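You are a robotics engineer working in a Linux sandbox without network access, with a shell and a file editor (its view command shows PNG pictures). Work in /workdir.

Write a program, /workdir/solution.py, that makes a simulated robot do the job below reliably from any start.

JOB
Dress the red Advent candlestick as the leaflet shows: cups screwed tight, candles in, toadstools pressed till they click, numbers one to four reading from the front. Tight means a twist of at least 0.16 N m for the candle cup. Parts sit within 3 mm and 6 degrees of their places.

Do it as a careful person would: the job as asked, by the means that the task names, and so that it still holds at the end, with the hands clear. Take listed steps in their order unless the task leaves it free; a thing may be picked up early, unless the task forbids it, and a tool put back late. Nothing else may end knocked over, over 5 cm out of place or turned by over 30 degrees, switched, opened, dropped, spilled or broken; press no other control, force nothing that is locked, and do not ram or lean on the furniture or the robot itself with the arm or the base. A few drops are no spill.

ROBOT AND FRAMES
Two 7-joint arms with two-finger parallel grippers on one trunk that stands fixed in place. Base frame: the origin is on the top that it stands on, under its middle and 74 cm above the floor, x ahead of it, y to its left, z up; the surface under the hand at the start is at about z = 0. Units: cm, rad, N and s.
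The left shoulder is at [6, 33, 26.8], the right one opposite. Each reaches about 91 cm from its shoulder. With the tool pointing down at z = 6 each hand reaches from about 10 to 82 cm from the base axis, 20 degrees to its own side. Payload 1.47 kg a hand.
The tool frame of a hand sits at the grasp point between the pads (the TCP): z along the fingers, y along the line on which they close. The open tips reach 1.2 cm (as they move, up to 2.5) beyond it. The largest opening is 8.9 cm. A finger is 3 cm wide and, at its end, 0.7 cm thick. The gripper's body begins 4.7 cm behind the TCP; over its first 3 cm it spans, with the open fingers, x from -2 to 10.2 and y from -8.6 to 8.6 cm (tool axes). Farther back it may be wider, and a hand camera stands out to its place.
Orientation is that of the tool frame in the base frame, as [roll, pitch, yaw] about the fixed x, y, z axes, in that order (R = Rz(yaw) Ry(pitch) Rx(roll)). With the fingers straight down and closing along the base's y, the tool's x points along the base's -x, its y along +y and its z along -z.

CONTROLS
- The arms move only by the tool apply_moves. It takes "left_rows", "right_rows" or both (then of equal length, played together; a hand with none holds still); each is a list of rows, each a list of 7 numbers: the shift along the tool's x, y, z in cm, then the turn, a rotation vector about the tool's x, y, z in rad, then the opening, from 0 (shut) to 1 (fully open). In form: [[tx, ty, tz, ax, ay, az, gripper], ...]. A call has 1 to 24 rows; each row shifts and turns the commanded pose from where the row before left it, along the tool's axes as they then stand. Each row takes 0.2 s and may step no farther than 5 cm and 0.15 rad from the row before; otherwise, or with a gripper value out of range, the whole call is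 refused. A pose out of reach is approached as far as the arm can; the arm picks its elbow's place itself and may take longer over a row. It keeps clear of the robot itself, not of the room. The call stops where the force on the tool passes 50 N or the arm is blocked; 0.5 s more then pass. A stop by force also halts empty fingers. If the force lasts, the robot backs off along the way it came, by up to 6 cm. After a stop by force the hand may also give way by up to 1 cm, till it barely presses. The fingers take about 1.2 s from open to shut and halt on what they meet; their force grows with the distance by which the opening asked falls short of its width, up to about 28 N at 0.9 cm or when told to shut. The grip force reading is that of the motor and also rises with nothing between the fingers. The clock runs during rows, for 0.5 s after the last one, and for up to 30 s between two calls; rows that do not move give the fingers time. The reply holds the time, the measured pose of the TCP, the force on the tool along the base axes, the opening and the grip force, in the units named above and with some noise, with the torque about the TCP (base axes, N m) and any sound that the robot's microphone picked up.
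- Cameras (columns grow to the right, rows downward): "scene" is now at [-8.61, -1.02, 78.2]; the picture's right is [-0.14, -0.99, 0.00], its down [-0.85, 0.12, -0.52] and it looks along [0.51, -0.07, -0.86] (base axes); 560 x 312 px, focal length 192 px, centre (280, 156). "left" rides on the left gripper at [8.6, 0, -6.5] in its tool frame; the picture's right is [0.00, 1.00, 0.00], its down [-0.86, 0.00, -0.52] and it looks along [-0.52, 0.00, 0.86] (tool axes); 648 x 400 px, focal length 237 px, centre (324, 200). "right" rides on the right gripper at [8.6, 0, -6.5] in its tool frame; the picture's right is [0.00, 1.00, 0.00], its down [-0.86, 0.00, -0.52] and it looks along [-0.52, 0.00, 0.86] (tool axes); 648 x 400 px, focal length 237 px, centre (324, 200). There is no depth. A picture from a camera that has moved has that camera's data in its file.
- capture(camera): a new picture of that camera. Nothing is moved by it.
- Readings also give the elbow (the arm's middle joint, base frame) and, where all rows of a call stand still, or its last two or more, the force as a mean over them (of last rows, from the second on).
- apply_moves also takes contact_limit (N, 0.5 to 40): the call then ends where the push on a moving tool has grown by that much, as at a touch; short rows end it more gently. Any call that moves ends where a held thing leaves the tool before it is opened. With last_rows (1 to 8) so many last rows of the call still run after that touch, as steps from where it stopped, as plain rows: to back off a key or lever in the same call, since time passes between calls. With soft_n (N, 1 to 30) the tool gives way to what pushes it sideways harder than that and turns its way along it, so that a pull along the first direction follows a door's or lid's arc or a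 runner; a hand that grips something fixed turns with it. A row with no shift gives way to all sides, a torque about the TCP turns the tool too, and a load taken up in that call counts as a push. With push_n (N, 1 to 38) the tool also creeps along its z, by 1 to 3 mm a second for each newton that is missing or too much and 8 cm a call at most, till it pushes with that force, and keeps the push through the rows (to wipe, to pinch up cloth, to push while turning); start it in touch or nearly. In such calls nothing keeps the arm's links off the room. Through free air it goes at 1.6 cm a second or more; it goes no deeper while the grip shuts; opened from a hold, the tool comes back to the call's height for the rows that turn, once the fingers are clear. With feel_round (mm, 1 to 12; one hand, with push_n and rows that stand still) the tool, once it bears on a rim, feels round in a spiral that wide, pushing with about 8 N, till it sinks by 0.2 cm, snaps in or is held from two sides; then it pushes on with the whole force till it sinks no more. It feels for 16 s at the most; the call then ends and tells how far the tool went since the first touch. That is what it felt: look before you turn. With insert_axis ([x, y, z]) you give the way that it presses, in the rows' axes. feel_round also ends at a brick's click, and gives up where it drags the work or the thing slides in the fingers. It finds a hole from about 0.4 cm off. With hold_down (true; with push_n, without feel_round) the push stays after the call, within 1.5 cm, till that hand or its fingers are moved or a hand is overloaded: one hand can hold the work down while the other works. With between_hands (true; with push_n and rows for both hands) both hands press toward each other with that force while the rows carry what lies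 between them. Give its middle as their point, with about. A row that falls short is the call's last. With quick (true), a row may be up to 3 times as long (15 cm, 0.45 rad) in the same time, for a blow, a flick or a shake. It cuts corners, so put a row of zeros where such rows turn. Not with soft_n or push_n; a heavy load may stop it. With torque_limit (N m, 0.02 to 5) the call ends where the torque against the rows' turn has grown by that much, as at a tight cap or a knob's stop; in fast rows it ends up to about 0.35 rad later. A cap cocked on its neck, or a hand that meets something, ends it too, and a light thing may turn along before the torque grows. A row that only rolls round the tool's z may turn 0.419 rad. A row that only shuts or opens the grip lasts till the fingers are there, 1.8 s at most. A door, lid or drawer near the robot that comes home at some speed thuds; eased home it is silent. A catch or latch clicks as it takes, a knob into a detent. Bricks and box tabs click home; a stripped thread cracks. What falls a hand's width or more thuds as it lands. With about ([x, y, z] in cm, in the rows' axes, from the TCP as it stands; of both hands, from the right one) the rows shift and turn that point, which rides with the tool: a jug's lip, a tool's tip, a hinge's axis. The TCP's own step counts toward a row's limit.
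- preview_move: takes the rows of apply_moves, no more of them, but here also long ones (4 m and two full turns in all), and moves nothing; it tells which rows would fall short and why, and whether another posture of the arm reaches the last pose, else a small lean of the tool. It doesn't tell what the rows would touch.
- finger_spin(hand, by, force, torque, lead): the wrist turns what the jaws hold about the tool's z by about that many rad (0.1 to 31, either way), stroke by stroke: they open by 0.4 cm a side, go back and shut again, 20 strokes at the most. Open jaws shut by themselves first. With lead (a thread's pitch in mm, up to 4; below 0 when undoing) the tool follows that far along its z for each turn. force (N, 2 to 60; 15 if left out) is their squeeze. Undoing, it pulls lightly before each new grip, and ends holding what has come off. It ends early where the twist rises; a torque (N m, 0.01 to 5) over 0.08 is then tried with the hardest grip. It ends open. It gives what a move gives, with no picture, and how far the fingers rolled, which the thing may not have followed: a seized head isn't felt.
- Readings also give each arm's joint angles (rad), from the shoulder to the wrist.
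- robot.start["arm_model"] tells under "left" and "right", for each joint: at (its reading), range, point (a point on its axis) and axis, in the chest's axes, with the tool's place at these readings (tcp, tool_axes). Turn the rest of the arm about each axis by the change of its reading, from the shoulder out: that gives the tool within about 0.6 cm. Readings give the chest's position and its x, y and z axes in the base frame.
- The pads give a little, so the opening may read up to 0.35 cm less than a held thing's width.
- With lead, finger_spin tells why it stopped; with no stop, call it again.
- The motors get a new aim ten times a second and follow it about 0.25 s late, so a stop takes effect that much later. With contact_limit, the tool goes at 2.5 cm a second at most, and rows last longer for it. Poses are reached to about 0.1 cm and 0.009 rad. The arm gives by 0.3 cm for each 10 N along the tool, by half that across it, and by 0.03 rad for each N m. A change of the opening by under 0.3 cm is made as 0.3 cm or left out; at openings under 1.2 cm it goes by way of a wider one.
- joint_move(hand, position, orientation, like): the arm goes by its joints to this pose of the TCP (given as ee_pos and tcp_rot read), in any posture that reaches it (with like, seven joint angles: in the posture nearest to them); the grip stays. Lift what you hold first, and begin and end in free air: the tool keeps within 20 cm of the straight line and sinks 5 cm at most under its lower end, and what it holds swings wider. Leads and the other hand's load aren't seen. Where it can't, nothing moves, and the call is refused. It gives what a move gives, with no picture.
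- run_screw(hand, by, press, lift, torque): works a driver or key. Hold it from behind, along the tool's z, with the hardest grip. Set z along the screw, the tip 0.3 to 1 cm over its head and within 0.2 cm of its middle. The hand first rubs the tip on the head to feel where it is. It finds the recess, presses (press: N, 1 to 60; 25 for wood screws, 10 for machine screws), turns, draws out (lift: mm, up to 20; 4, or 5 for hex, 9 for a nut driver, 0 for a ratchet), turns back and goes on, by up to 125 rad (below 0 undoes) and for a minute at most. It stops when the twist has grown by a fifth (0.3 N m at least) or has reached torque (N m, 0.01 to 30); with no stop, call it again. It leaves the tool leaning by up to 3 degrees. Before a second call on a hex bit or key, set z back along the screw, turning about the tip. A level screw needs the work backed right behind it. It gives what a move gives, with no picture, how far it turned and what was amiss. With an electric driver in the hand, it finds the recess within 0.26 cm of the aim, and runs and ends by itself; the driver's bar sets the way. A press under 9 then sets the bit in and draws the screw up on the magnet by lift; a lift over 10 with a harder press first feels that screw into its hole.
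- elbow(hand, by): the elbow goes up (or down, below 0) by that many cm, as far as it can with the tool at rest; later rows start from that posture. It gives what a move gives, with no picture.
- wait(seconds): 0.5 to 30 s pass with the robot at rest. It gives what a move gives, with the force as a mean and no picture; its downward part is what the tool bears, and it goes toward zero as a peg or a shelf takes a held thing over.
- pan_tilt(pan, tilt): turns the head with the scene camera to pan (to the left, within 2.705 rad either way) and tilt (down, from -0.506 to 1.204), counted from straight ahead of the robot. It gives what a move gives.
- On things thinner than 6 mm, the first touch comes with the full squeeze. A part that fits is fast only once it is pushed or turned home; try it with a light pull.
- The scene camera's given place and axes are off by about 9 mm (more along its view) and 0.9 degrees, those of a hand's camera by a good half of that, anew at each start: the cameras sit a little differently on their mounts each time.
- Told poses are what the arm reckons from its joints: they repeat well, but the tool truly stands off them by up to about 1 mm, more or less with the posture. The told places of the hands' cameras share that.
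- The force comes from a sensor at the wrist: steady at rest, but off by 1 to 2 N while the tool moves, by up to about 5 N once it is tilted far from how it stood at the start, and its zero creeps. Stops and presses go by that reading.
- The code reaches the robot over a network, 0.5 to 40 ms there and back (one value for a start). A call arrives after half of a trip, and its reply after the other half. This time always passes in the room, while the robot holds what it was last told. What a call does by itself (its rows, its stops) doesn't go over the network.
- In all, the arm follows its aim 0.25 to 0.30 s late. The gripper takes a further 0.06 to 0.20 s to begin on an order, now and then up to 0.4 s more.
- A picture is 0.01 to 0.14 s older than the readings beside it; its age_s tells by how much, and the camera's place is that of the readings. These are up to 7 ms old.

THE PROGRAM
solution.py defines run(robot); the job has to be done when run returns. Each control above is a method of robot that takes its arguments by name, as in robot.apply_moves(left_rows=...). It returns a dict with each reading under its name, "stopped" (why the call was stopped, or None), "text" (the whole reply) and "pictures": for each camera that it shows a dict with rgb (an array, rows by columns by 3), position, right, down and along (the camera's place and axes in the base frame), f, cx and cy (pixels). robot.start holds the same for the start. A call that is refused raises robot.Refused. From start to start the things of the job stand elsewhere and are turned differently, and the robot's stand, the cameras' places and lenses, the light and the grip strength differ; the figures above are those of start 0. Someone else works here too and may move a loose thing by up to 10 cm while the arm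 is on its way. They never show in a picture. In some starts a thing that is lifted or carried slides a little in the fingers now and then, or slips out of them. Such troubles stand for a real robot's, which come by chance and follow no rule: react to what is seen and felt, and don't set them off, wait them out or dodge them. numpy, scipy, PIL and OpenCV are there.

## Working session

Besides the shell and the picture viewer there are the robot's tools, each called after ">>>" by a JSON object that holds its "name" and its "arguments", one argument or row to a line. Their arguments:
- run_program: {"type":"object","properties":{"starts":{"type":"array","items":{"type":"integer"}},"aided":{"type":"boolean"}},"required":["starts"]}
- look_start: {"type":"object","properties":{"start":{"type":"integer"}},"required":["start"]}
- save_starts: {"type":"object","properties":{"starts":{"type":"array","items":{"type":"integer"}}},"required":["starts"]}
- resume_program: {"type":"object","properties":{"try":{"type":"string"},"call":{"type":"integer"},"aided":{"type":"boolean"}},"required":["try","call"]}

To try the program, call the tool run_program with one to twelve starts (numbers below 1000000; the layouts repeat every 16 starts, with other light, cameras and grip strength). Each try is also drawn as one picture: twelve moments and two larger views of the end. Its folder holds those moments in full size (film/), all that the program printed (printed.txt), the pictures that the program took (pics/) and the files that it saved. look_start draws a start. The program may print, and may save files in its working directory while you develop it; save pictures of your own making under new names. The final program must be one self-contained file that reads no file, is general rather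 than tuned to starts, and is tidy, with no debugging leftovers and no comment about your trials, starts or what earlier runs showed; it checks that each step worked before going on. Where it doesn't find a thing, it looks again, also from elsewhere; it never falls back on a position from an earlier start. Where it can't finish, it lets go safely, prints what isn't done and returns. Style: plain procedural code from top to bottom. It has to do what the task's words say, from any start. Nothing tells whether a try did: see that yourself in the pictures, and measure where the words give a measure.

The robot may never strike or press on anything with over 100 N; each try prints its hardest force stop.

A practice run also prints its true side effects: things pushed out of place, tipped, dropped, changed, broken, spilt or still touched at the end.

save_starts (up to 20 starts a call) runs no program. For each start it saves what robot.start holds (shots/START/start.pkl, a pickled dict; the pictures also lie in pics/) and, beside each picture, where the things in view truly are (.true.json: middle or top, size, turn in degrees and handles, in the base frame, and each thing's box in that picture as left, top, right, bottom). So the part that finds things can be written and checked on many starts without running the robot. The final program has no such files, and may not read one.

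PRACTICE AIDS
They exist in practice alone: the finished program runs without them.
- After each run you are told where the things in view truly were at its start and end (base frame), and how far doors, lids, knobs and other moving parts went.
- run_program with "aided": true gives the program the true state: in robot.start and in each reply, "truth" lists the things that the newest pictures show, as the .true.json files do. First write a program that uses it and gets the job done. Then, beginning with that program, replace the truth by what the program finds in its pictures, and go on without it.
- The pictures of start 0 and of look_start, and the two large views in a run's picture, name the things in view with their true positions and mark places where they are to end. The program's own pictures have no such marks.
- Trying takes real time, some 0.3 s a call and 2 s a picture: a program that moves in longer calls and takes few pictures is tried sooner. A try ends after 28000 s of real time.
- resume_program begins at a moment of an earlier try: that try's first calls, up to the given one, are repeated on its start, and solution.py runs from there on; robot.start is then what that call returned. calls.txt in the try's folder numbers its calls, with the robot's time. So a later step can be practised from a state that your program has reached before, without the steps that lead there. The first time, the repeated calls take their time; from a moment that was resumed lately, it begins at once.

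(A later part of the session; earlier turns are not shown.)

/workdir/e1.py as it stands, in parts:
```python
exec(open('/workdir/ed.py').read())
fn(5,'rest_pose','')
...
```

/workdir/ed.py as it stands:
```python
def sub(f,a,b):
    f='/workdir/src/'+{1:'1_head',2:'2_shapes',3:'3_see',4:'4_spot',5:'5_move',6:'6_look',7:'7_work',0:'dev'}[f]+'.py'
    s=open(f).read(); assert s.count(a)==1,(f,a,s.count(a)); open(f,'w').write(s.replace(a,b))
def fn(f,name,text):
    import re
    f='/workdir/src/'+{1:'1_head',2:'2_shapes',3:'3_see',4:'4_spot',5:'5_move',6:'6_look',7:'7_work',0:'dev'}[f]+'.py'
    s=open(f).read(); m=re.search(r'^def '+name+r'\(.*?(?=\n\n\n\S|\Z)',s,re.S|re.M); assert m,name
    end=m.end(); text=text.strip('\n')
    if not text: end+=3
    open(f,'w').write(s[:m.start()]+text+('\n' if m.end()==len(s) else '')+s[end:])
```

```bash
cd /workdir && cat src/6_look.py; cat src/dev.py src/x_drop.py src/x_a.py src/x_b.py; cat mk.sh dl.sh
```

```text
# ---------------------------------------------------------------- looking

def look(name):
    order("wait", seconds=0.5)
    view = view_of(order("capture", camera=name)["pictures"][name], name)
    if name not in SIDE:
        return view
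    return without(view, carry(tool(name), box_corners(hand_boxes(reading(name, "opening"))[4:])))


def look_from(hand, target, heading, distance, lean=0.0, opening=FULL_OPENING):
    """A picture of the target with the camera looking along about this heading; None if the arm can't get there."""
    boxes, points, goals = hand_boxes(opening), obstacles(), []
    for turn in (0, 0.3, -0.3, 0.6, -0.6):
        for away in (distance, distance + 4, distance + 8):
            pose = tool_pose(target, heading + turn, lean) @ frame(away * np.array([0.517, 0, -0.856]) - [8.6, 0, -6.5])
            if abs(wrist_angle(hand, pose)) < 2.6 and clearance(hand, pose, boxes, points) > 1.8:
                goals.append(pose)
                break
    return None if go(hand, goals, opening=opening) is None else look(hand)


def look_around(hand, targets, distance, leans):
    """Pictures of the targets in turn, from sides that go once round the wrist's range."""
    stops = list(zip(targets, leans, np.radians(np.linspace(65, 295, len(targets)))))
    if reading(hand, "joint angles")[6] > 0:
        stops.reverse()
    views = [look_from(hand, target, azimuth(hand, frame(target)) + SIDE[hand] * angle, distance, lean)
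             for target, lean, angle in stops]
    return [view for view in views if view is not None]


def look_from_above(pan):
    """Finds the trough and the board roughly, from the head, with the hands out of the way."""
    for hand in set(SIDE) - state["parked"]:
        park(hand)
    order("pan_tilt", pan=pan, tilt=1.1)
    view = look("scene")
    state["trough"] = trough_in(view)
    state["board"] = board_in(view, state["trough"])


def find_trough(hand):
    """Measures the trough's pose, and the hand's camera with it. The board's place is corrected alike."""
    for distance, pan in ((24, 0.3), (28, -0.3), (32, 0.0)):
        targets = carry(state["trough"], [[-6, 0, 0], [6, 0, 0], [-6, 0, 0], [6, 0, 0]])
        views = look_around(hand, targets, distance, (-0.3, 0.0, -0.3, -0.1))
        trough = calibrate(hand, views, state["trough"]) if views else None
        if trough is not None:
            state.update(trough=trough, board=shifted(state["board"], (trough - state["trough"])[:3, 3] * [1, 1, 0]))
            return
        look_from_above(pan)
    raise RuntimeError(f"the {hand} camera does not make out the trough")


def trough_round(view, socket, reach, degrees):
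    """The trough's pose, with the socket within reach of where it was and turned about it by one of the degrees."""
    poses = [socket_pose(socket, 0, angle) @ frame(-np.append(socket, 0)) for angle in np.radians(degrees)]
    pose = best_shift("trough", poses, [view], grid(reach, 0.3), 2.5)
    for spread, reaches in (([0.5, 0.5, 0.3, 0.03, 0.03, 0.03], (6, 4, 3, 2)),
                            ([0.1, 0.1, 0.1, 0.01, 0.01, 0.01], (1.5, 1.5))):
        pose = refine("trough", pose, [view], spread, reaches, pose @ frame([*socket, 0]))
    return pose


def track_trough(view, socket, *hiding):
    """Brings the trough's pose up to date, as it may shift, turn or rock. Tells whether the picture shows it."""
    view = without(view, [bulk(part["kind"], part["pose"]) for part in [*placed_parts(), *hiding]])
    poses = [trough_round(view, socket, 0, [0]), trough_round(view, socket, 0.9, range(-4, 5, 2))]
    scores = [match("trough", pose, [view], 0.12) for pose in poses]
    if max(scores) < 0.7:
        poses.append(trough_round(view, socket, 11, range(-30, 31, 3)))
        scores.append(match("trough", poses[-1], [view], 0.25))
    if max(scores) > 0.55:
        state["trough"] = poses[np.argmax(scores)]
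    return max(scores) > 0.55


def survey(hand, place):
    centre = np.append(place[:2], ground(place))
    return {"views": look_around(hand, [centre + 2 * UP] * 4, 27, [-0.15] * 4), "centre": centre}


def hands_for(place):
    """Both hands, the nearer one first."""
    return ("left", "right") if place[1] > state["board"][1, 3] else ("right", "left")


def level_cameras():
    """Takes out the height error that a sagging trough leaves in the cameras: the cups stand on the board."""
    cups = [part["pose"] for part in state["loose"] if part["kind"] == "cup" and upright(part["pose"])]
    error = np.median([cup[2, 3] - BOARD_TOP for cup in cups] or [0])
    for hand in SIDE:
        state["mount"][hand][:3, 3] += error * np.array([0, -0.52, 0.86])
    for thing in state["loose"] + state["holders"]:
        thing["pose"] = raised(thing["pose"], -error)
    state["trough"] = raised(state["trough"], -error)


def take_stock():
    """Finds the trough, the board and all the parts on it."""
    look_from_above(0.0)
    surveys = []
    for hand in SIDE:
        find_trough(hand)
        surveys.append(survey(hand, carry(state["board"], [-1, 29 * SIDE[hand], 0])))
    surveys = [each for each in surveys if each["views"]]
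    find_holders(surveys)
    find_parts(surveys)
    level_cameras()
    state["holders"] += [{"kind": HOLDERS[part["kind"]], "pose": frame([*part["pose"][:2, 3], BOARD_TOP])}
                         for part in state["loose"] if part["kind"] in HOLDERS and upright(part["pose"])]


def search(kind, near):
    """Looks for the missing parts: round this place first, then all over the board and the table before it."""
    places = [near] + [carry(state["board"], [x, y, 0]) for x in (0, -15) for y in (0, 29, -29)]
    for lenience in (0.0, 0.08):
        for place in places:
            for hand in hands_for(place):
                if kind not in missing():
                    return
                seen = survey(hand, place)
                if len(seen["views"]) > 1:
                    find_parts([seen], lenience)
                    break


import time, pickle, sys, traceback
np.set_printoptions(precision=2, suppress=True, linewidth=220)
def log(*a):
    with open("log.txt","a") as f: print(f"[{state['reading']['time_s']:.0f} #{state.get('calls',0)}]",*a,file=f)
def extra(d):
    return ' / '.join(l for l in d['text'].split('\n') if not l.startswith(('chest','head pan','left_','right_','time_s','stops so far')) and 'joints allow' not in l).replace('the force on the tool changed by as much as was asked','CONTACT').split('; the commanded pose')[0]
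def slim(v):
    if isinstance(v,list): return [slim(x) for x in v]
    if isinstance(v,dict): return {a:slim(b) for a,b in v.items() if a!='views'}
    return v
_order=order
def order(name,**k):
    d=_order(name,**k); state['calls']=state.get('calls',0)+1
    if name=='capture':
        h=k['camera']; n=state['shots']=state.get('shots',0)+1; who=[f.name for f in traceback.extract_stack()[:-1] if f.name not in('look','look_from','<listcomp>','look_around','wrapped')][-1]
        pickle.dump({'pic':d['pictures'][h],'hand':h,'tool':tool(h) if h!='scene' else None,'opening':reading(h,'opening') if h!='scene' else None,'truth':d.get('truth'),'state':{a:slim(state.get(a)) for a in ('mount','board','trough','loose','load','placed','holders')}},open(f'{n:03d}_{who}_{h}.pkl','wb'))
        state['shot']=n
    elif name=='preview_move':
        if 'fall short' in d['text']: log('      preview',list(k)[0][0],d['text'][:200].replace('\n',' '))
    elif name not in ('wait','pan_tilt'):
        h=k.get('hand') or ('left' if 'left_rows' in k else 'right'); o={a:b for a,b in k.items() if 'rows' not in a and a not in('hand','position','orientation','like','insert_axis')}
        F=np.array(reading(h,'contact_force'))
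        if name=='joint_move' and not extra(d): pass
        elif (extra(d) and not ('CONTACT' in extra(d) and 'heard' not in extra(d) and 'lower' in [f.name for f in traceback.extract_stack()])) or name!='apply_moves' or 'push_n' in o or np.linalg.norm(F)>(14 if 'press' in [f.name for f in traceback.extract_stack()] else 6): log('      ',name[:6],h[0],o,np.array(reading(h,'ee_pos')),'F',F,np.degrees(tool_angles(tool(h))).round(1),'op',reading(h,'opening'),'q7',reading(h,'joint angles')[6],extra(d)[:230])
    if d.get('truth'): state['truth']=d['truth']
    return d
def true_near(p):
    T=[t for t in state.get('truth') or [] if 'trough' not in t['name']]
    if not T: return ''
    t=min(T,key=lambda t:np.linalg.norm(p-t['centre'])); return f"T:{t['name'][-10:]} d={t['centre']-p} tilt={t['tilt']} yaw={t['yaw']}"
def centre_of(kind,pose): return carry(pose,UP*{'cup':1.87,'toadstool':2.52,'candle':5.97}.get(kind,3.05))
def tilt_of(pose): return round(float(np.degrees(np.arccos(min(1,pose[2,2])))),1)
def wrap(name,before=None,after=None):
    f=globals()[name]
    def wrapped(*a,**k):
        if before: log(name,*before(*a,**k))
        r=f(*a,**k)
        if after: log('  ',name,'->',*after(r,*a,**k))
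        return r
    globals()[name]=wrapped
def show(p): return f"{p['kind']} m={p['match']:.2f} {p['pose'][:3,3]} tilt={tilt_of(p['pose'])} "+true_near(centre_of(p['kind'],p['pose']))
wrap('fit_part',lambda k,s:('=====',k,s))
wrap('find_trough',None,lambda r,h:(h,state['trough'][:3,3],np.degrees([bearing(state['trough'][:3,0]),*state['trough'][2,:2]]),state['mount'][h][:3,3]))
wrap('find_parts',None,lambda r,*a:('missing',missing(),' '.join(f"{p['kind'][-3:]}{'' if upright(p['pose']) else 'L'}{p['match']:.2f}" for p in state['loose'])))
wrap('approach',None,lambda r,p,s:(r[0],r[1] and (r[1]['index'],r[1]['direct'],round(float(r[1]['score']),2),round(float(r[1]['width']),2)),p['pose'][:3,3]))
wrap('level_cameras',None,lambda r:(state['trough'][:3,3],))
wrap('pick',None,lambda r,h,p,s:(r,h,'op',reading(h,'opening'),'angles',np.degrees(tool_angles(tool(h))).round(),state['load'] and state['load']['pose'][:3,3]))
wrap('track_trough',None,lambda r,v,s,*h:(r,'shot',state['shot'],socket_pose(s,0)[:3,3],np.degrees([bearing(state['trough'][:3,0]),*state['trough'][2,:2]])))
wrap('track_load',None,lambda r,h,v:(state['load']['pose'][:3,3],show({'kind':state['load']['kind'],'pose':tool(h)@state['load']['pose'],'match':match(state['load']['kind'],tool(h)@state['load']['pose'],[v])})))
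wrap('lower',None,lambda r,h,s,*f:('%.2f'%r,'off',(inverse(s)@tool(h)@state['load']['pose'])[:2,3],'F',reading(h,'contact_force'),np.degrees(tool_angles(tool(h))).round()))
wrap('steady_trough',lambda:(footing(),state['trough'][:3,3],state['board'][:3,3]),lambda r:(footing(),state['trough'][:3,3],[(t['centre'],t['tilt'],t['yaw']) for t in state.get('truth') or [] if 'trough' in t['name']]))
for n in ('insert','sits','screw_tight','press_home','put_down','feel_for'): wrap(n,None,lambda r,*a:(r,))
_fitted=fitted
def fitted(*a,**k):
    r=_fitted(*a,**k); who=traceback.extract_stack()[-2].name
    if who=='<genexpr>' and traceback.extract_stack()[-3].name=='inspect': log('     inspect',show(r),'moved',(r['pose']-a[1])[:3,3])
    if who in ('pick','stands_in'): log('     fitted',who,'shot',state['shot'],show(r),'moved',(r['pose']-a[1])[:3,3],(inverse(state['trough'])@r['pose'])[:3,3] if who!='pick' else '')
    return r
_run=run
def run(robot):
    try: _run(robot)
    except Exception: log(traceback.format_exc()); raise
    log('END',[(t['name'],t['centre'],t['tilt']) for t in state.get('truth') or []][:0])

def drop_test(kinds):
    global JOBS, follow, screw_tight, inspect, steady_trough, fit_part
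    ALL=list(JOBS); _follow=follow; dropped=set(); _fit=fit_part
    def fit_part(kind,socket):
        if not kind.startswith(kinds): return
        state['job']=(kind,socket)
        try: _fit(kind,socket)
        except RuntimeError as e:
            log('FAILED',e); print('FAILED',kind,e)
            if state['load']: put_down(state['load']['hand'],[state['load']['origin']])
            JOBS.remove((kind,socket)); JOBS.insert(0,('x',0)); state['placed'].append(('x',0))
    _pp=placed_parts
    globals()['placed_parts']=lambda:[{"kind": kind, "pose": socket_pose(socket, PARTS[kind]["home"])} for kind, socket in state["placed"] if kind!='x']
    def follow(hand,poses,opening=None,**o):
        st=[f.name for f in traceback.extract_stack()]
        if st[-3:-1]==['insert','go'] and state['job'] not in dropped and holding(hand) and (state['job'][0] in DROP or state['job'][0][:6] in DROP):
            dropped.add(state['job']); rng=np.random.default_rng(int(abs(poses[-1][0,3])*1e5)%99991)
            k=int(rng.uniform(0.15,0.75)*len(poses))+1
            _follow(hand,poses[:k-1] or poses[:1]); r=_follow(hand,poses[k-1:k+2],state['load']['width']+1.6)
            set_fingers(hand,0); order('wait',seconds=2); log('DROPPED at',tool(hand)[:3,3]); return {'stopped':'x'}
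        return _follow(hand,poses,opening,**o)
    screw_tight=lambda h,s: True
    _search=search
    def short_search(kind,near):
        n=state.setdefault('surveys',{}); n[state['job']]=n.get(state['job'],0)
        if n[state['job']]>16: raise RuntimeError('too many surveys')
        _sv=globals()['survey']
        def counted(h,p):
            n[state['job']]+=1
            return _sv(h,p) if n[state['job']]<=16 else {'views':[]}
        globals()['survey']=counted
        try: _search(kind,near)
        finally: globals()['survey']=_sv
    globals()['search']=short_search
    inspect=lambda: state['placed'].extend([('x',0)]*(len(JOBS)-len(state['placed'])))
    steady_trough=lambda: None
DROP=("number",)
drop_test(("number",))
DROP=("cup","toadstool")
drop_test(("cup","toadstool"))
#!/bin/sh
cd /workdir; cat src/[1-9]_*.py "$@" > solution.py; python -m pyflakes solution.py 2>/dev/null | head; python -c "import ast;ast.parse(open('solution.py').read())"; wc -l solution.py
#!/bin/sh
# compact log of drop tests
for d in "$@"; do echo "== $d"; python - $d <<'P'
import sys,re
out=[]
for l in open(f'/workdir/runs/{sys.argv[1]}/log.txt'):
    n=re.search(r'#(\d+)',l); n=n.group(1) if n else ''
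    if '=====' in l: out.append('\n'+l.split('===== ')[1].split(' (')[0]+':')
    elif 'DROPPED' in l: out.append(f'DROP#{n}')
    elif 'FAILED' in l: out.append('FAILED')
    elif 'find_parts' in l and out:
        m=re.search(r"missing \[(.*?)\]",l).group(1); out.append('miss' if m else 'found'+''.join(re.findall(r'L(0\.\d+)',l)[-1:]))
    elif 'approach ->' in l:
        m=re.search(r'-> (\w+) (?:\((\d+), (\w+), ([-\d.]+))?',l); out.append(f"{m[1][0]}{m[2]}({m[4]})" if m[2] else 'NOAPPROACH')
    elif 'fitted pick' in l and not out[-1].startswith('t'):
        m=re.search(r'tilt=(\d+) yaw',l); out.append('t'+(m[1] if m else '?'))
    elif re.search(r'(pick|stand_in_block|insert|sits|press_home|put_down|feel_for) ->',l):
        m=re.search(r'(\w+) -> (\w+)',l)
        if m[2]!='True' or m[1] in('stand_in_block','sits','feel_for'): out.append(m[1][:5]+{'True':'+','False':f'-#{n}','None':''}[m[2]])
    elif 'Error' in l or 'blocked' in l or 'passed 50' in l: out.append(l.strip()[-60:])
print(re.sub(r'(miss ){3,}',lambda m:f'miss*{len(m[0])//5} ',' '.join(out)).strip())
P
done
```

```bash
cd /workdir && cat src/7_work.py
```

```text
# ---------------------------------------------------------------- choosing a grasp

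def upright_grasps(kind, pose):
    spec = PARTS[kind]
    place = carry(pose, (spec["tips"] + fingertip(spec["width"])) * UP)
    headings = bearing(pose[:3, 0]) + np.radians(np.arange(0, 360, 180 if kind in NUMBERS else 15))
    return [{"pose": tool_pose(place, heading), "width": spec["width"], "direct": True} for heading in headings]


def on_edge(kind, pose):
    return kind in NUMBERS and abs(pose[2, 0]) > 0.6


def leaning_grasps(kind, pose):
    """Take a lying part with the fingers leaning toward its lower end, so that it can be stood up.
    A sign is taken by the ends of its bar, or by its faces if it lies on its edge."""
    height, girth, depth, leans = PARTS[kind]["waist"], PARTS[kind]["girth"], 1.1, np.radians([45, 55, 35])
    if kind in NUMBERS:
        height, girth, depth = (4.4, PARTS[kind]["width"], depth) if on_edge(kind, pose) else (height, girth, 0.5)
        leans = np.arccos(pose[2, 2]) - np.radians([30, 35, 25])
    waist = carry(pose, height * UP)
    corner = np.append(waist[:2], max(waist[2] - depth, ground(waist) + 0.15))
    poses = [tool_pose(corner, bearing(pose[:3, 2]), -lean) @ frame([1.5 if lean > 0.6 else 1, 0, -fingertip(girth)])
             for lean in leans]
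    return [{"pose": each, "width": girth, "direct": True} for each in poses]


def pinch(kind, pose, share, turn, aside=0.0):
    """Takes a lying part from straight above at a share of its length, only to lay it somewhere else."""
    place = carry(pose, share * PARTS[kind]["length"] * UP)
    grasp = tool_pose(np.append(place[:2], max(place[2] - 0.7, ground(place) + 0.15)), bearing(pose[:3, 2]) + turn)
    x, y, z = carry(inverse(grasp) @ pose, surface(kind)).T
    between = np.append(y[(abs(x - aside) < 1.5) & (z < 0.2)], 0)
    near, far = between.min(), between.max()
    grasp = grasp @ frame([aside, (near + far) / 2, -fingertip(min(far - near, 8))])
    return {"pose": grasp, "width": far - near, "direct": False}


def grasps(kind, pose):
    if upright(pose):
        return upright_grasps(kind, pose)
    shares = (-0.08, 0.29, 0.5, 0.7) if kind in NUMBERS else (0.29, 0.5, 0.7)
    pinches = [(share, turn) for share in shares for turn in (0, np.pi)]
    if PARTS[kind]["length"] < 7:
        asides = (0, -1, 1) if on_edge(kind, pose) else (0,)
        pinches += [(0.5, turn, aside) for aside in asides for turn in (np.pi / 2, -np.pi / 2)]
    return leaning_grasps(kind, pose) + [pinch(kind, pose, *each) for each in pinches]


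def halfway(kind, pose, grasp):
    """The attitude in which this grasp leaves the part on the board, or None if it goes straight to its socket.
    A sign on its edge is tipped to fall flat, and a fallen one is stood up; what is upside down is laid on its side."""
    level = unit(pose[:3, 2] * [1, 1, 0])
    if not grasp["direct"]:
        return frame(turn=0.4 * on_edge(kind, pose) * level) @ pose
    if kind in NUMBERS and not upright(pose):
        return np.eye(4)
    return frame(turn=1.15 * np.cross(level, UP)) @ pose if upside_down(pose) else None


def placings(hand, socket, load, points):
    """The poses of the tool that set its load in the socket, each after its ease, the easiest first."""
    angles = np.radians(np.arange(0, 1 if load["kind"] in NUMBERS else 360, 15))
    poses = [socket_pose(socket, PARTS[load["kind"]]["rest"], angle) @ inverse(load["pose"]) for angle in angles]
    return sorted(((ease(hand, pose, load["width"] + 1.2, points), pose) for pose in poses), key=lambda pair: -pair[0])


def ranked_grasps(hand, part, socket):
    """The grasps that leave room for the hand both here and at the socket, the best first."""
    kind, points, found = part["kind"], obstacles(part), grasps(part["kind"], part["pose"])
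    for index, grasp in enumerate(found):
        score = ease(hand, grasp["pose"], grasp["width"] + 1.2, points)
        if not grasp["direct"]:
            score -= 3
        elif (kind in NUMBERS or not upright(part["pose"])) and halfway(kind, part["pose"], grasp) is None:
            load = dict(kind=kind, pose=inverse(grasp["pose"]) @ part["pose"], width=grasp["width"])
            score = min(score, placings(hand, socket, load, points)[0][0]) + 0.1 * score
        failures = sum(abs(grasp["pose"] - pose).max() < 0.4 for pose in state["failed_grasps"])
        grasp.update(index=index, score=score - 4 * failures)
    return sorted((grasp for grasp in found if grasp["score"] > NO_ROOM), key=lambda grasp: -grasp["score"])


def easiest_part(kind, socket):
    """The part of this kind to take next. One that lies on the trough goes first, as it may be in the way."""
    def merit(part):
        place = middle(kind, part["pose"])
        found = ranked_grasps(hands_for(place)[0], part, socket)
        bonus = 3 * upright(part["pose"]) + 12 * over("trough", TROUGH_HALF, place)
        return (found[0]["score"] if found else NO_ROOM) + bonus - 0.05 * np.linalg.norm(place - state["trough"][:3, 3])

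    parts = [part for part in state["loose"] if part["kind"] == kind]
    if not parts:
        raise RuntimeError(f"no {kind} is to be found")
    return max(parts, key=merit)


# ---------------------------------------------------------------- picking up and putting down

def approach(part, socket):
    """Brings a hand over the part. Returns the hand and its grasp, or two None."""
    for hand in sorted(hands_for(part["pose"][:3, 3]), key=lambda hand: state["out_of_reach"].count((hand, socket))):
        found = ranked_grasps(hand, part, socket)
        opening = min(FULL_OPENING, 3 + max((grasp["width"] for grasp in found), default=0))
        goal = go(hand, [grasp["pose"] for grasp in found], 5, opening)
        if goal is not None:
            return hand, next(grasp for grasp in found if grasp["pose"] is goal)
    return None, None


def pick(hand, part, grasp):
    """Takes the part and lifts it, if it still is where it was seen."""
    kind, width = part["kind"], grasp["width"]
    view = look(hand)
    now = fitted(kind, part["pose"], [view], 0.2)
    if now["match"] < 0.25 or np.linalg.norm(middle(kind, now["pose"]) - middle(kind, part["pose"])) > 0.5:
        state["refuted"].append(part)
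        return False
    pose = fitted(kind, part["pose"], part["views"] + [view], 0)["pose"]
    goal = grasps(kind, pose)[grasp["index"]]["pose"]
    set_fingers(hand, width + (2 if ease(hand, goal, width + 2, obstacles()) > 0 else 1.2))
    settle_at(hand, raised(goal, 5))
    if not move(hand, goal, 0.3, contact_limit=4)["stopped"] and settle_at(hand, goal):
        held = inverse(tool(hand)) @ pose
        set_fingers(hand, 0)
        hold_still(hand)
        if abs(reading(hand, "opening") - width + 0.1) < (0.5 if grasp["direct"] else 0.4 * width):
            held[1, 3] *= not grasp["direct"]
            state["load"] = dict(hand=hand, kind=kind, pose=held, width=reading(hand, "opening"), origin=pose)
            move(hand, raised(state["aim"][hand], 3), 0.5)
            if holding(hand):
                return True
    state["failed_grasps"].append(goal)
    let_go(hand, width + 1.2)
    park(hand)
    return False


def let_go(hand, opening):
    set_fingers(hand, min(opening, FULL_OPENING))
    state["load"] = None
    move(hand, raised(state["aim"][hand], 5), 0.7)


def put_down(hand, poses):
    """Sets the load down in the first of these poses that is in reach, or else right under the hand."""
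    load = state["load"]
    if holding(hand):
        go(hand, [pose @ inverse(load["pose"]) for pose in poses], 3)
    if holding(hand):
        lowest_end = bulk(load["kind"], tool(hand) @ load["pose"])[:, 2].min()
        move(hand, raised(state["aim"][hand], -lowest_end), 0.2, contact_limit=3)
        state["laid_down"].append(tool(hand) @ load["pose"])
    let_go(hand, load["width"] + 1.2)


def free_places(hand, attitude):
    """Poses on the board in which the load rests in the open in this attitude and is easy to take, the best first."""
    load, points, places = state["load"], obstacles(), []
    spots = carry(state["board"], lattice(np.arange(-10, 8.1, 2), np.arange(-10, 36.1, 2) * SIDE[hand], [0]))
    room = np.linalg.norm(spots[:, None, :2] - points[:, :2], axis=2).min(1)
    centre = np.append(middle(load["kind"], attitude)[:2], bulk(load["kind"], attitude)[:, 2].min())
    for _ in range(10):
        spot = spots[room.argmax()]
        room[np.linalg.norm(spots - spot, axis=1) < 5] = 0
        for turn in np.radians(np.arange(0, 360, 30)):
            pose = frame(spot, turn * UP) @ frame(-centre) @ attitude
            grasp = (upright_grasps if upright(pose) else leaning_grasps)(load["kind"], pose)[1]
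            score = ease(hand, grasp["pose"], grasp["width"] + 3, points)
            score += ease(hand, pose @ inverse(load["pose"]), load["width"] + 1.2, points)
            apart = np.linalg.norm(bulk(load["kind"], pose)[::4, None, :2] - points[::3, :2], axis=2).min()
            as_before = sum(abs(pose - other).max() < 0.5 for other in state["laid_down"])
            places.append((score + min(apart, 4) - as_before, pose, grasp["pose"]))
    places = sorted(places, key=lambda place: -place[0])[:30]
    places.sort(key=lambda place: -place[0] - 3 * reachable(hand, route(hand, raised(place[2], 5)) + [place[2]]))
    return [pose for _, pose, _ in places]


# ---------------------------------------------------------------- setting a part in its socket

def track_load(hand, view):
    """Sees how far a cup or a toadstool has slid between the fingers."""
    load, here = state["load"], tool(hand)
    pose = best_shift(load["kind"], [here @ load["pose"]], [view], np.outer(np.arange(-2.2, 0.31, 0.1), UP))
    spread = [0.01, 0.03, 0.3, 0.003, 0.005, 0] if load["pose"][2, 2] < -0.98 else [0.1, 0.03, 0.1, 0.01, 0.005, 0.01]
    pose = refine(load["kind"], pose, [view], spread, (4, 3, 2, 1.5), here)
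    if match(load["kind"], pose, [view]) > 0.3:
        load["pose"] = inverse(here) @ pose


def depth_of_load(hand, seat):
    """How far below the mouth of the socket at this seat the load's lower end has come."""
    return PARTS[state["load"]["kind"]]["mouth"] - (inverse(seat) @ tool(hand) @ state["load"]["pose"])[2, 3]


def lower(hand, seat, start, step):
    """Lowers the load over the seat, from start above the mouth, until it bears. Returns its depth."""
    load, spec = state["load"], PARTS[state["load"]["kind"]]
    angle = 0 if load["kind"] in NUMBERS else bearing((inverse(seat) @ tool(hand) @ load["pose"])[:3, 0])
    top, bottom = (seat @ frame(height * UP, angle * UP) @ inverse(load["pose"])
                   for height in (spec["mouth"] + start, spec["rest"] - 0.5))
    settle_at(hand, top)
    if holding(hand):
        move(hand, bottom, step, contact_limit=3)
    return depth_of_load(hand, seat)


def feel_for(hand, seat, start):
    """Touches down beside the socket to gauge the load's length, then round the socket until the load sinks in."""
    load = state["load"]
    load["pose"] = load["pose"] @ frame(lower(hand, seat @ frame([0, -0.85, 0]), start, 0.1) * UP)
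    heading = tool_angles(inverse(seat) @ tool(hand))[0]
    offsets = sorted(lattice(range(-3, 4), range(-2, 3), [0]), key=lambda offset: np.hypot(offset[0], 2.1 * offset[1]))
    for offset in carry(frame(turn=heading * UP), 0.12 * np.array(offsets[:21])):
        if not holding(hand):
            break
        rise(hand, 0.4)
        if lower(hand, seat @ frame(offset), 0.4, 0.1) > 0.08:
            onward = shifted(state["aim"][hand], -2.6 * seat[:3, 2])
            move(hand, onward, 0.12, contact_limit=9 if load["kind"] == "toadstool" else 4)
            if depth_of_load(hand, seat) > 0.35:
                return True
    return False


def set_in(hand, seat, start):
    """Lowers the load straight into its socket, or else feels for that. Tells whether it went in."""
    if state["load"]["kind"] != "toadstool":
        if lower(hand, seat, start, 0.17) > 0.5:
            return holding(hand)
        rise(hand, start)
    return holding(hand) and feel_for(hand, seat, start) and holding(hand)


def press(hand, depth):
    """Pushes square to the trough until it clicks or the hand has gone this deep: harder and harder, at last with a
    wiggle. The arm gives aslant under the load, so it is steered back to its line and away from any side force."""
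    start, up, unloaded = tool(hand), state["trough"][:3, 2], np.array(reading(hand, "contact_force"))
    aim, aside, wiggle = state["aim"][hand], np.zeros(2), [*circle(0, 0, 0.45, 10)] * 2 + [np.zeros(2)] * 5
    for _ in range(50):
        force, sunk = reading(hand, "contact_force") - unloaded, (start - tool(hand))[:3, 3] @ up
        if state["clicked"] or sunk > depth or not wiggle:
            break
        spare = HARDEST_PRESS - np.linalg.norm(force)
        if spare < 5:
            aside = wiggle.pop()
        miss = inverse(tool(hand)) @ shifted(start, state["trough"][:3, :3] @ [*aside, -sunk])
        step = 0.012 * (force - up * (force @ up)) - up * min(0.015 * spare, 0.12)
        onward = shifted(aim @ frame(0.5 * miss[:3, 3], 0.5 * turn_of(miss)), step)
        reply = order("apply_moves", **{hand + "_rows": rows_through(aim, [onward], state["opening"][hand])})
        aim = tool(hand) if reply["stopped"] else onward
    state["aim"][hand] = aim
    move(hand, tool(hand), 0.4)


def insert(hand, socket):
    """Carries the load to the socket and sets it in. Tells whether it went in; the fingers stay shut."""
    load = state["load"]
    kind, spec = load["kind"], PARTS[load["kind"]]
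    state["clicked"] = False
    for attempt in range(3):
        goals = [pose for score, pose in placings(hand, socket, load, obstacles()) if score > NO_ROOM]
        above = spec["mouth"] - spec["rest"] + (2 if kind == "toadstool" else 2.6) + attempt
        if go(hand, goals[3 * attempt:] + goals[:3 * attempt], above) is None:
            state["out_of_reach"] += [(hand, socket)] * holding(hand)
            return False
        view = look(hand)
        if holding(hand) and track_trough(view, socket, {"kind": kind, "pose": tool(hand) @ load["pose"]}):
            seat, in_sight = socket_pose(socket, 0), kind in ("cup", "toadstool")
            if in_sight:
                track_load(hand, view)
            if set_in(hand, seat, 0.9 if in_sight else 2.2):
                if kind == "toadstool":
                    press(hand, 1.6 - depth_of_load(hand, seat))
                return holding(hand)
        if not holding(hand):
            break
        rise(hand, 3)
    return False


def stands_in(kind, socket, views):
    heights = np.outer(np.arange(-0.3, 0.91, 0.15), UP)
    pose = best_shift(kind, [socket_pose(socket, PARTS[kind]["rest"])], views, heights, 1.0)
    return fitted(kind, pose, views, 0)["match"] > 0.3


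def sits(hand, kind, socket):
    """Whether the part is seen to stand in its socket, from where the hand is or else from all round."""
    view, pose = look(hand), socket_pose(socket, PARTS[kind]["rest"])
    track_trough(view, socket, {"kind": kind, "pose": pose})
    if stands_in(kind, socket, [view]) or state["clicked"]:
        return True
    state["placed"].append((kind, socket))
    views = survey(hand, pose[:3, 3])["views"]
    state["placed"].pop()
    return stands_in(kind, socket, views + [view])


# ---------------------------------------------------------------- making a part fast

def stand_over(hand, socket, height, opening, turns):
    """Goes to stand square over a socket, with room to turn by these angles. Returns the pose 3 cm lower."""
    points = obstacles()
    poses = [socket_pose(socket, height, angle) @ FINGERS_DOWN for angle in np.radians(np.arange(0, 360, 15))]
    poses.sort(key=lambda pose: -min(ease(hand, pose @ frame(turn=turn * UP), opening, points) for turn in turns))
    goal = go(hand, poses, 3, opening)
    if goal is None:
        raise RuntimeError("a socket is out of reach")
    settle_at(hand, goal @ frame(-3 * UP))
    return goal


def spin(hand, by, torque):
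    """Turns the cup on by this angle at most. Tells whether the twist has risen to the torque."""
    reply = order("finger_spin", hand=hand, by=by, force=20, torque=torque, lead=1.0)
    state["aim"][hand] = tool(hand)
    return "rose to the torque" in reply["text"]


def screw_tight(hand, socket):
    """Runs the cup down to its seat, then tightens it by a short turn, which can't swing the light trough far."""
    spec = PARTS["cup"]
    height = spec["rest"] + spec["tips"] + fingertip(spec["width"])
    goal = stand_over(hand, socket, height, spec["width"] + 1.6, np.linspace(0, 2.4, 9))
    if move(hand, goal, 0.3, contact_limit=4)["stopped"]:
        rise(hand, 4)
        return False
    settle_at(hand, goal)
    set_fingers(hand, 0)
    hold_still(hand, push_n=3)
    tight = any(spin(hand, 31, SEATED) for _ in range(3)) and spin(hand, 0.7, TIGHT)
    let_go(hand, spec["width"] + 2)
    return tight


def press_home(hand, socket):
    """Unless the toadstool has clicked already, presses on its cap with the shut fingers."""
    if not state["clicked"]:
        spec = PARTS["toadstool"]
        goal = stand_over(hand, socket, spec["home"] + spec["length"] + fingertip(0) + 1, 0, [0])
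        move(hand, goal @ frame(1.2 * UP), 0.17, contact_limit=3)
        press(hand, 1.35)
        rise(hand, 4)
    return state["clicked"]


# ---------------------------------------------------------------- the job

def footing():
    """How far within the board's near edge the weight of the dressed trough will bear."""
    return BOARD_HALF[0] + carry(inverse(state["board"]) @ state["trough"], [0, 1, 0])[0]


def steady_trough():
    """Pushes a trough that would tip over the board's edge a little further on, by the middle of its long side."""
    slant, wanted = state["board"][:3, 0] @ state["trough"][:3, 1], min(2.5, footing() + 3.5)
    others = [point for thing in state["holders"] + state["loose"] for point in bulk(thing["kind"], thing["pose"])]
    for hand in hands_for(state["trough"][:3, 3]):
        way, inward = wanted - footing(), np.sign(slant) * state["trough"][:3, 1]
        in_the_way = over("trough", TROUGH_HALF + 0.5, np.reshape(others, (-1, 3)) - way * inward).any()
        if way < 2 or abs(slant) < 0.7 or in_the_way:
            return
        beside = socket_pose((0, -7.3 * np.sign(slant)), fingertip(5) - 1.8)
        goal = go(hand, [beside @ frame(turn=angle * UP) @ FINGERS_DOWN for angle in np.radians([90, -90])], 4, 5)
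        if goal is None:
            continue
        if not move(hand, goal, 0.3, contact_limit=3)["stopped"]:
            move(hand, shifted(goal, (way + 0.8) * inward), 0.2, contact_limit=20)
            move(hand, goal, 0.5)
        rise(hand, 12)
        if not track_trough(look(hand), (0, 0)):
            return


def bring(part, socket):
    """One try to set a part in the socket. Returns the hand if it sits there, and where to look for the part if not."""
    hand, grasp = approach(part, socket)
    state["loose"] = [other for other in state["loose"] if other is not part]
    if hand is None or not pick(hand, part, grasp):
        return None, middle(part["kind"], part["pose"])
    kind, origin, width = (state["load"][name] for name in ("kind", "origin", "width"))
    attitude = halfway(kind, origin, grasp)
    if attitude is not None:
        put_down(hand, free_places(hand, attitude))
    elif insert(hand, socket):
        let_go(hand, width + 1.2)
        if sits(hand, kind, socket):
            return hand, None
    else:
        put_down(hand, [origin])
    return None, tool(hand)[:3, 3]


def fit_part(kind, socket):
    near = carry(state["board"], [0, 29 if kind in ("cup", "candle") else -29, 0])
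    state["laid_down"] = []
    for _ in range(12):
        search(kind, near)
        hand, near = bring(easiest_part(kind, socket), socket)
        if hand is not None:
            fasten = {"cup": screw_tight, "toadstool": press_home}.get(kind)
            if fasten is not None and not any(fasten(hand, socket) for _ in range(4)):
                break
            state["placed"].append((kind, socket))
            return
    raise RuntimeError(f"the {kind} does not go home")


def inspect():
    """Looks the trough over from all round. A sign or a candle that is not seen in it no longer counts as placed."""
    targets = carry(state["trough"], [[-6, 0, 4], [6, 0, 4], [-6, 0, 4], [6, 0, 4]])
    views = look_around(hands_for(state["trough"][:3, 3])[0], targets, 29, [-0.1] * 4)
    for kind, socket in JOBS:
        if views and kind in (*NUMBERS, "candle"):
            pose = socket_pose(socket, PARTS[kind]["home"])
            if all(fitted(kind, pose, [view], 0.4)["match"] < 0.2 for view in views):
                state["placed"].remove((kind, socket))


def run(robot):
    not_yet_seen = frame([100, 0, 0])
    state.update(robot=robot, reading=robot.start, mount={name: np.eye(4) for name in (*SIDE, "scene")}, parked=set(),
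                 load=None, loose=[], refuted=[], holders=[], placed=[], out_of_reach=[], failed_grasps=[],
                 clicked=False, board=not_yet_seen, trough=not_yet_seen)
    state.update(aim={hand: tool(hand) for hand in SIDE}, opening={hand: FULL_OPENING for hand in SIDE})
    try:
        for hand in SIDE:
            park(hand)
        take_stock()
        steady_trough()
        for _ in range(2):
            for kind, socket in JOBS:
                if (kind, socket) not in state["placed"]:
                    fit_part(kind, socket)
            inspect()
            if len(state["placed"]) == len(JOBS):
                break
    except (RuntimeError, robot.Refused) as trouble:
        print("Stopped:", trouble)
    if state["load"] is not None:
        put_down(state["load"]["hand"], [state["load"]["origin"]])
    for hand in set(SIDE) - state["parked"]:
        park(hand)
    undone = [kind for kind, socket in JOBS if (kind, socket) not in state["placed"]]
    print("Not done: " + ", ".join(undone) if undone else "The candlestick is dressed.")
```

```bash
cd /workdir && nproc && time timeout 570 python t_stock.py 020_start34 020_start35 020_start37 020_start41 020_start43 020_start44 020_start45 020_start47 2>&1 | tail -20
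```

```text
2
020_start34 8s missing=[] holders=4
020_start35 8s missing=[] holders=4
020_start37 8s missing=[] holders=4
020_start41 17s missing=[] holders=5 toad t87 m0.63 e0.3 g10(-2.5)
020_start43 15s missing=[] holders=5 toad t90 m0.53 e0.2 g7(-2.3)
020_start44 17s missing=[] holders=5 toad t83 m0.50 e0.1 g10(-1.9)
020_start45 18s missing=[] holders=5 toad t87 m0.52 e0.1 g4(-6.0)
020_start47 8s missing=[] holders=4
real	0m50.593s
user	1m39.113s
sys	0m0.343s
```

```bash
cd /workdir && time timeout 570 python t_stock.py 021_start48 021_start49 021_start52 021_start54 021_start55 021_start56 021_start58 021_start62 2>&1 | tail -20
```

```text
021_start48 17s missing=[] holders=5 toad t84 m0.58 e0.1 g1(-1.5)
021_start49 19s missing=[] holders=5 toad t91 m0.61 e0.1 g9(-2.0)
021_start52 17s missing=[] holders=5 toad t91 m0.56 e0.2 g10(-1.9)
021_start54 17s missing=[] holders=5 toad t83 m0.45 e0.2 g10(-1.9)
021_start55 8s missing=[] holders=4
021_start56 18s missing=[] holders=6 toad t71 m0.66 e0.0 g10(-2.1) toad t91 m0.60 e0.1 g10(-1.9)
021_start58 8s missing=[] holders=4
021_start62 19s missing=[] holders=5 toad t84 m0.57 e0.0 g10(-1.8)
real	1m9.248s
user	2m3.510s
sys	0m0.464s
```

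```bash
cd /workdir && python - <<'P'
exec(open('/workdir/ed.py').read())
sub(7,"""                 clicked=False, board=not_yet_seen, trough=not_yet_seen)""","""                 laid_down=[], clicked=False, board=not_yet_seen, trough=not_yet_seen)""")
P
cp -r src src_033 && ./mk.sh src/dev.py
```

```text
1505 solution.py
```

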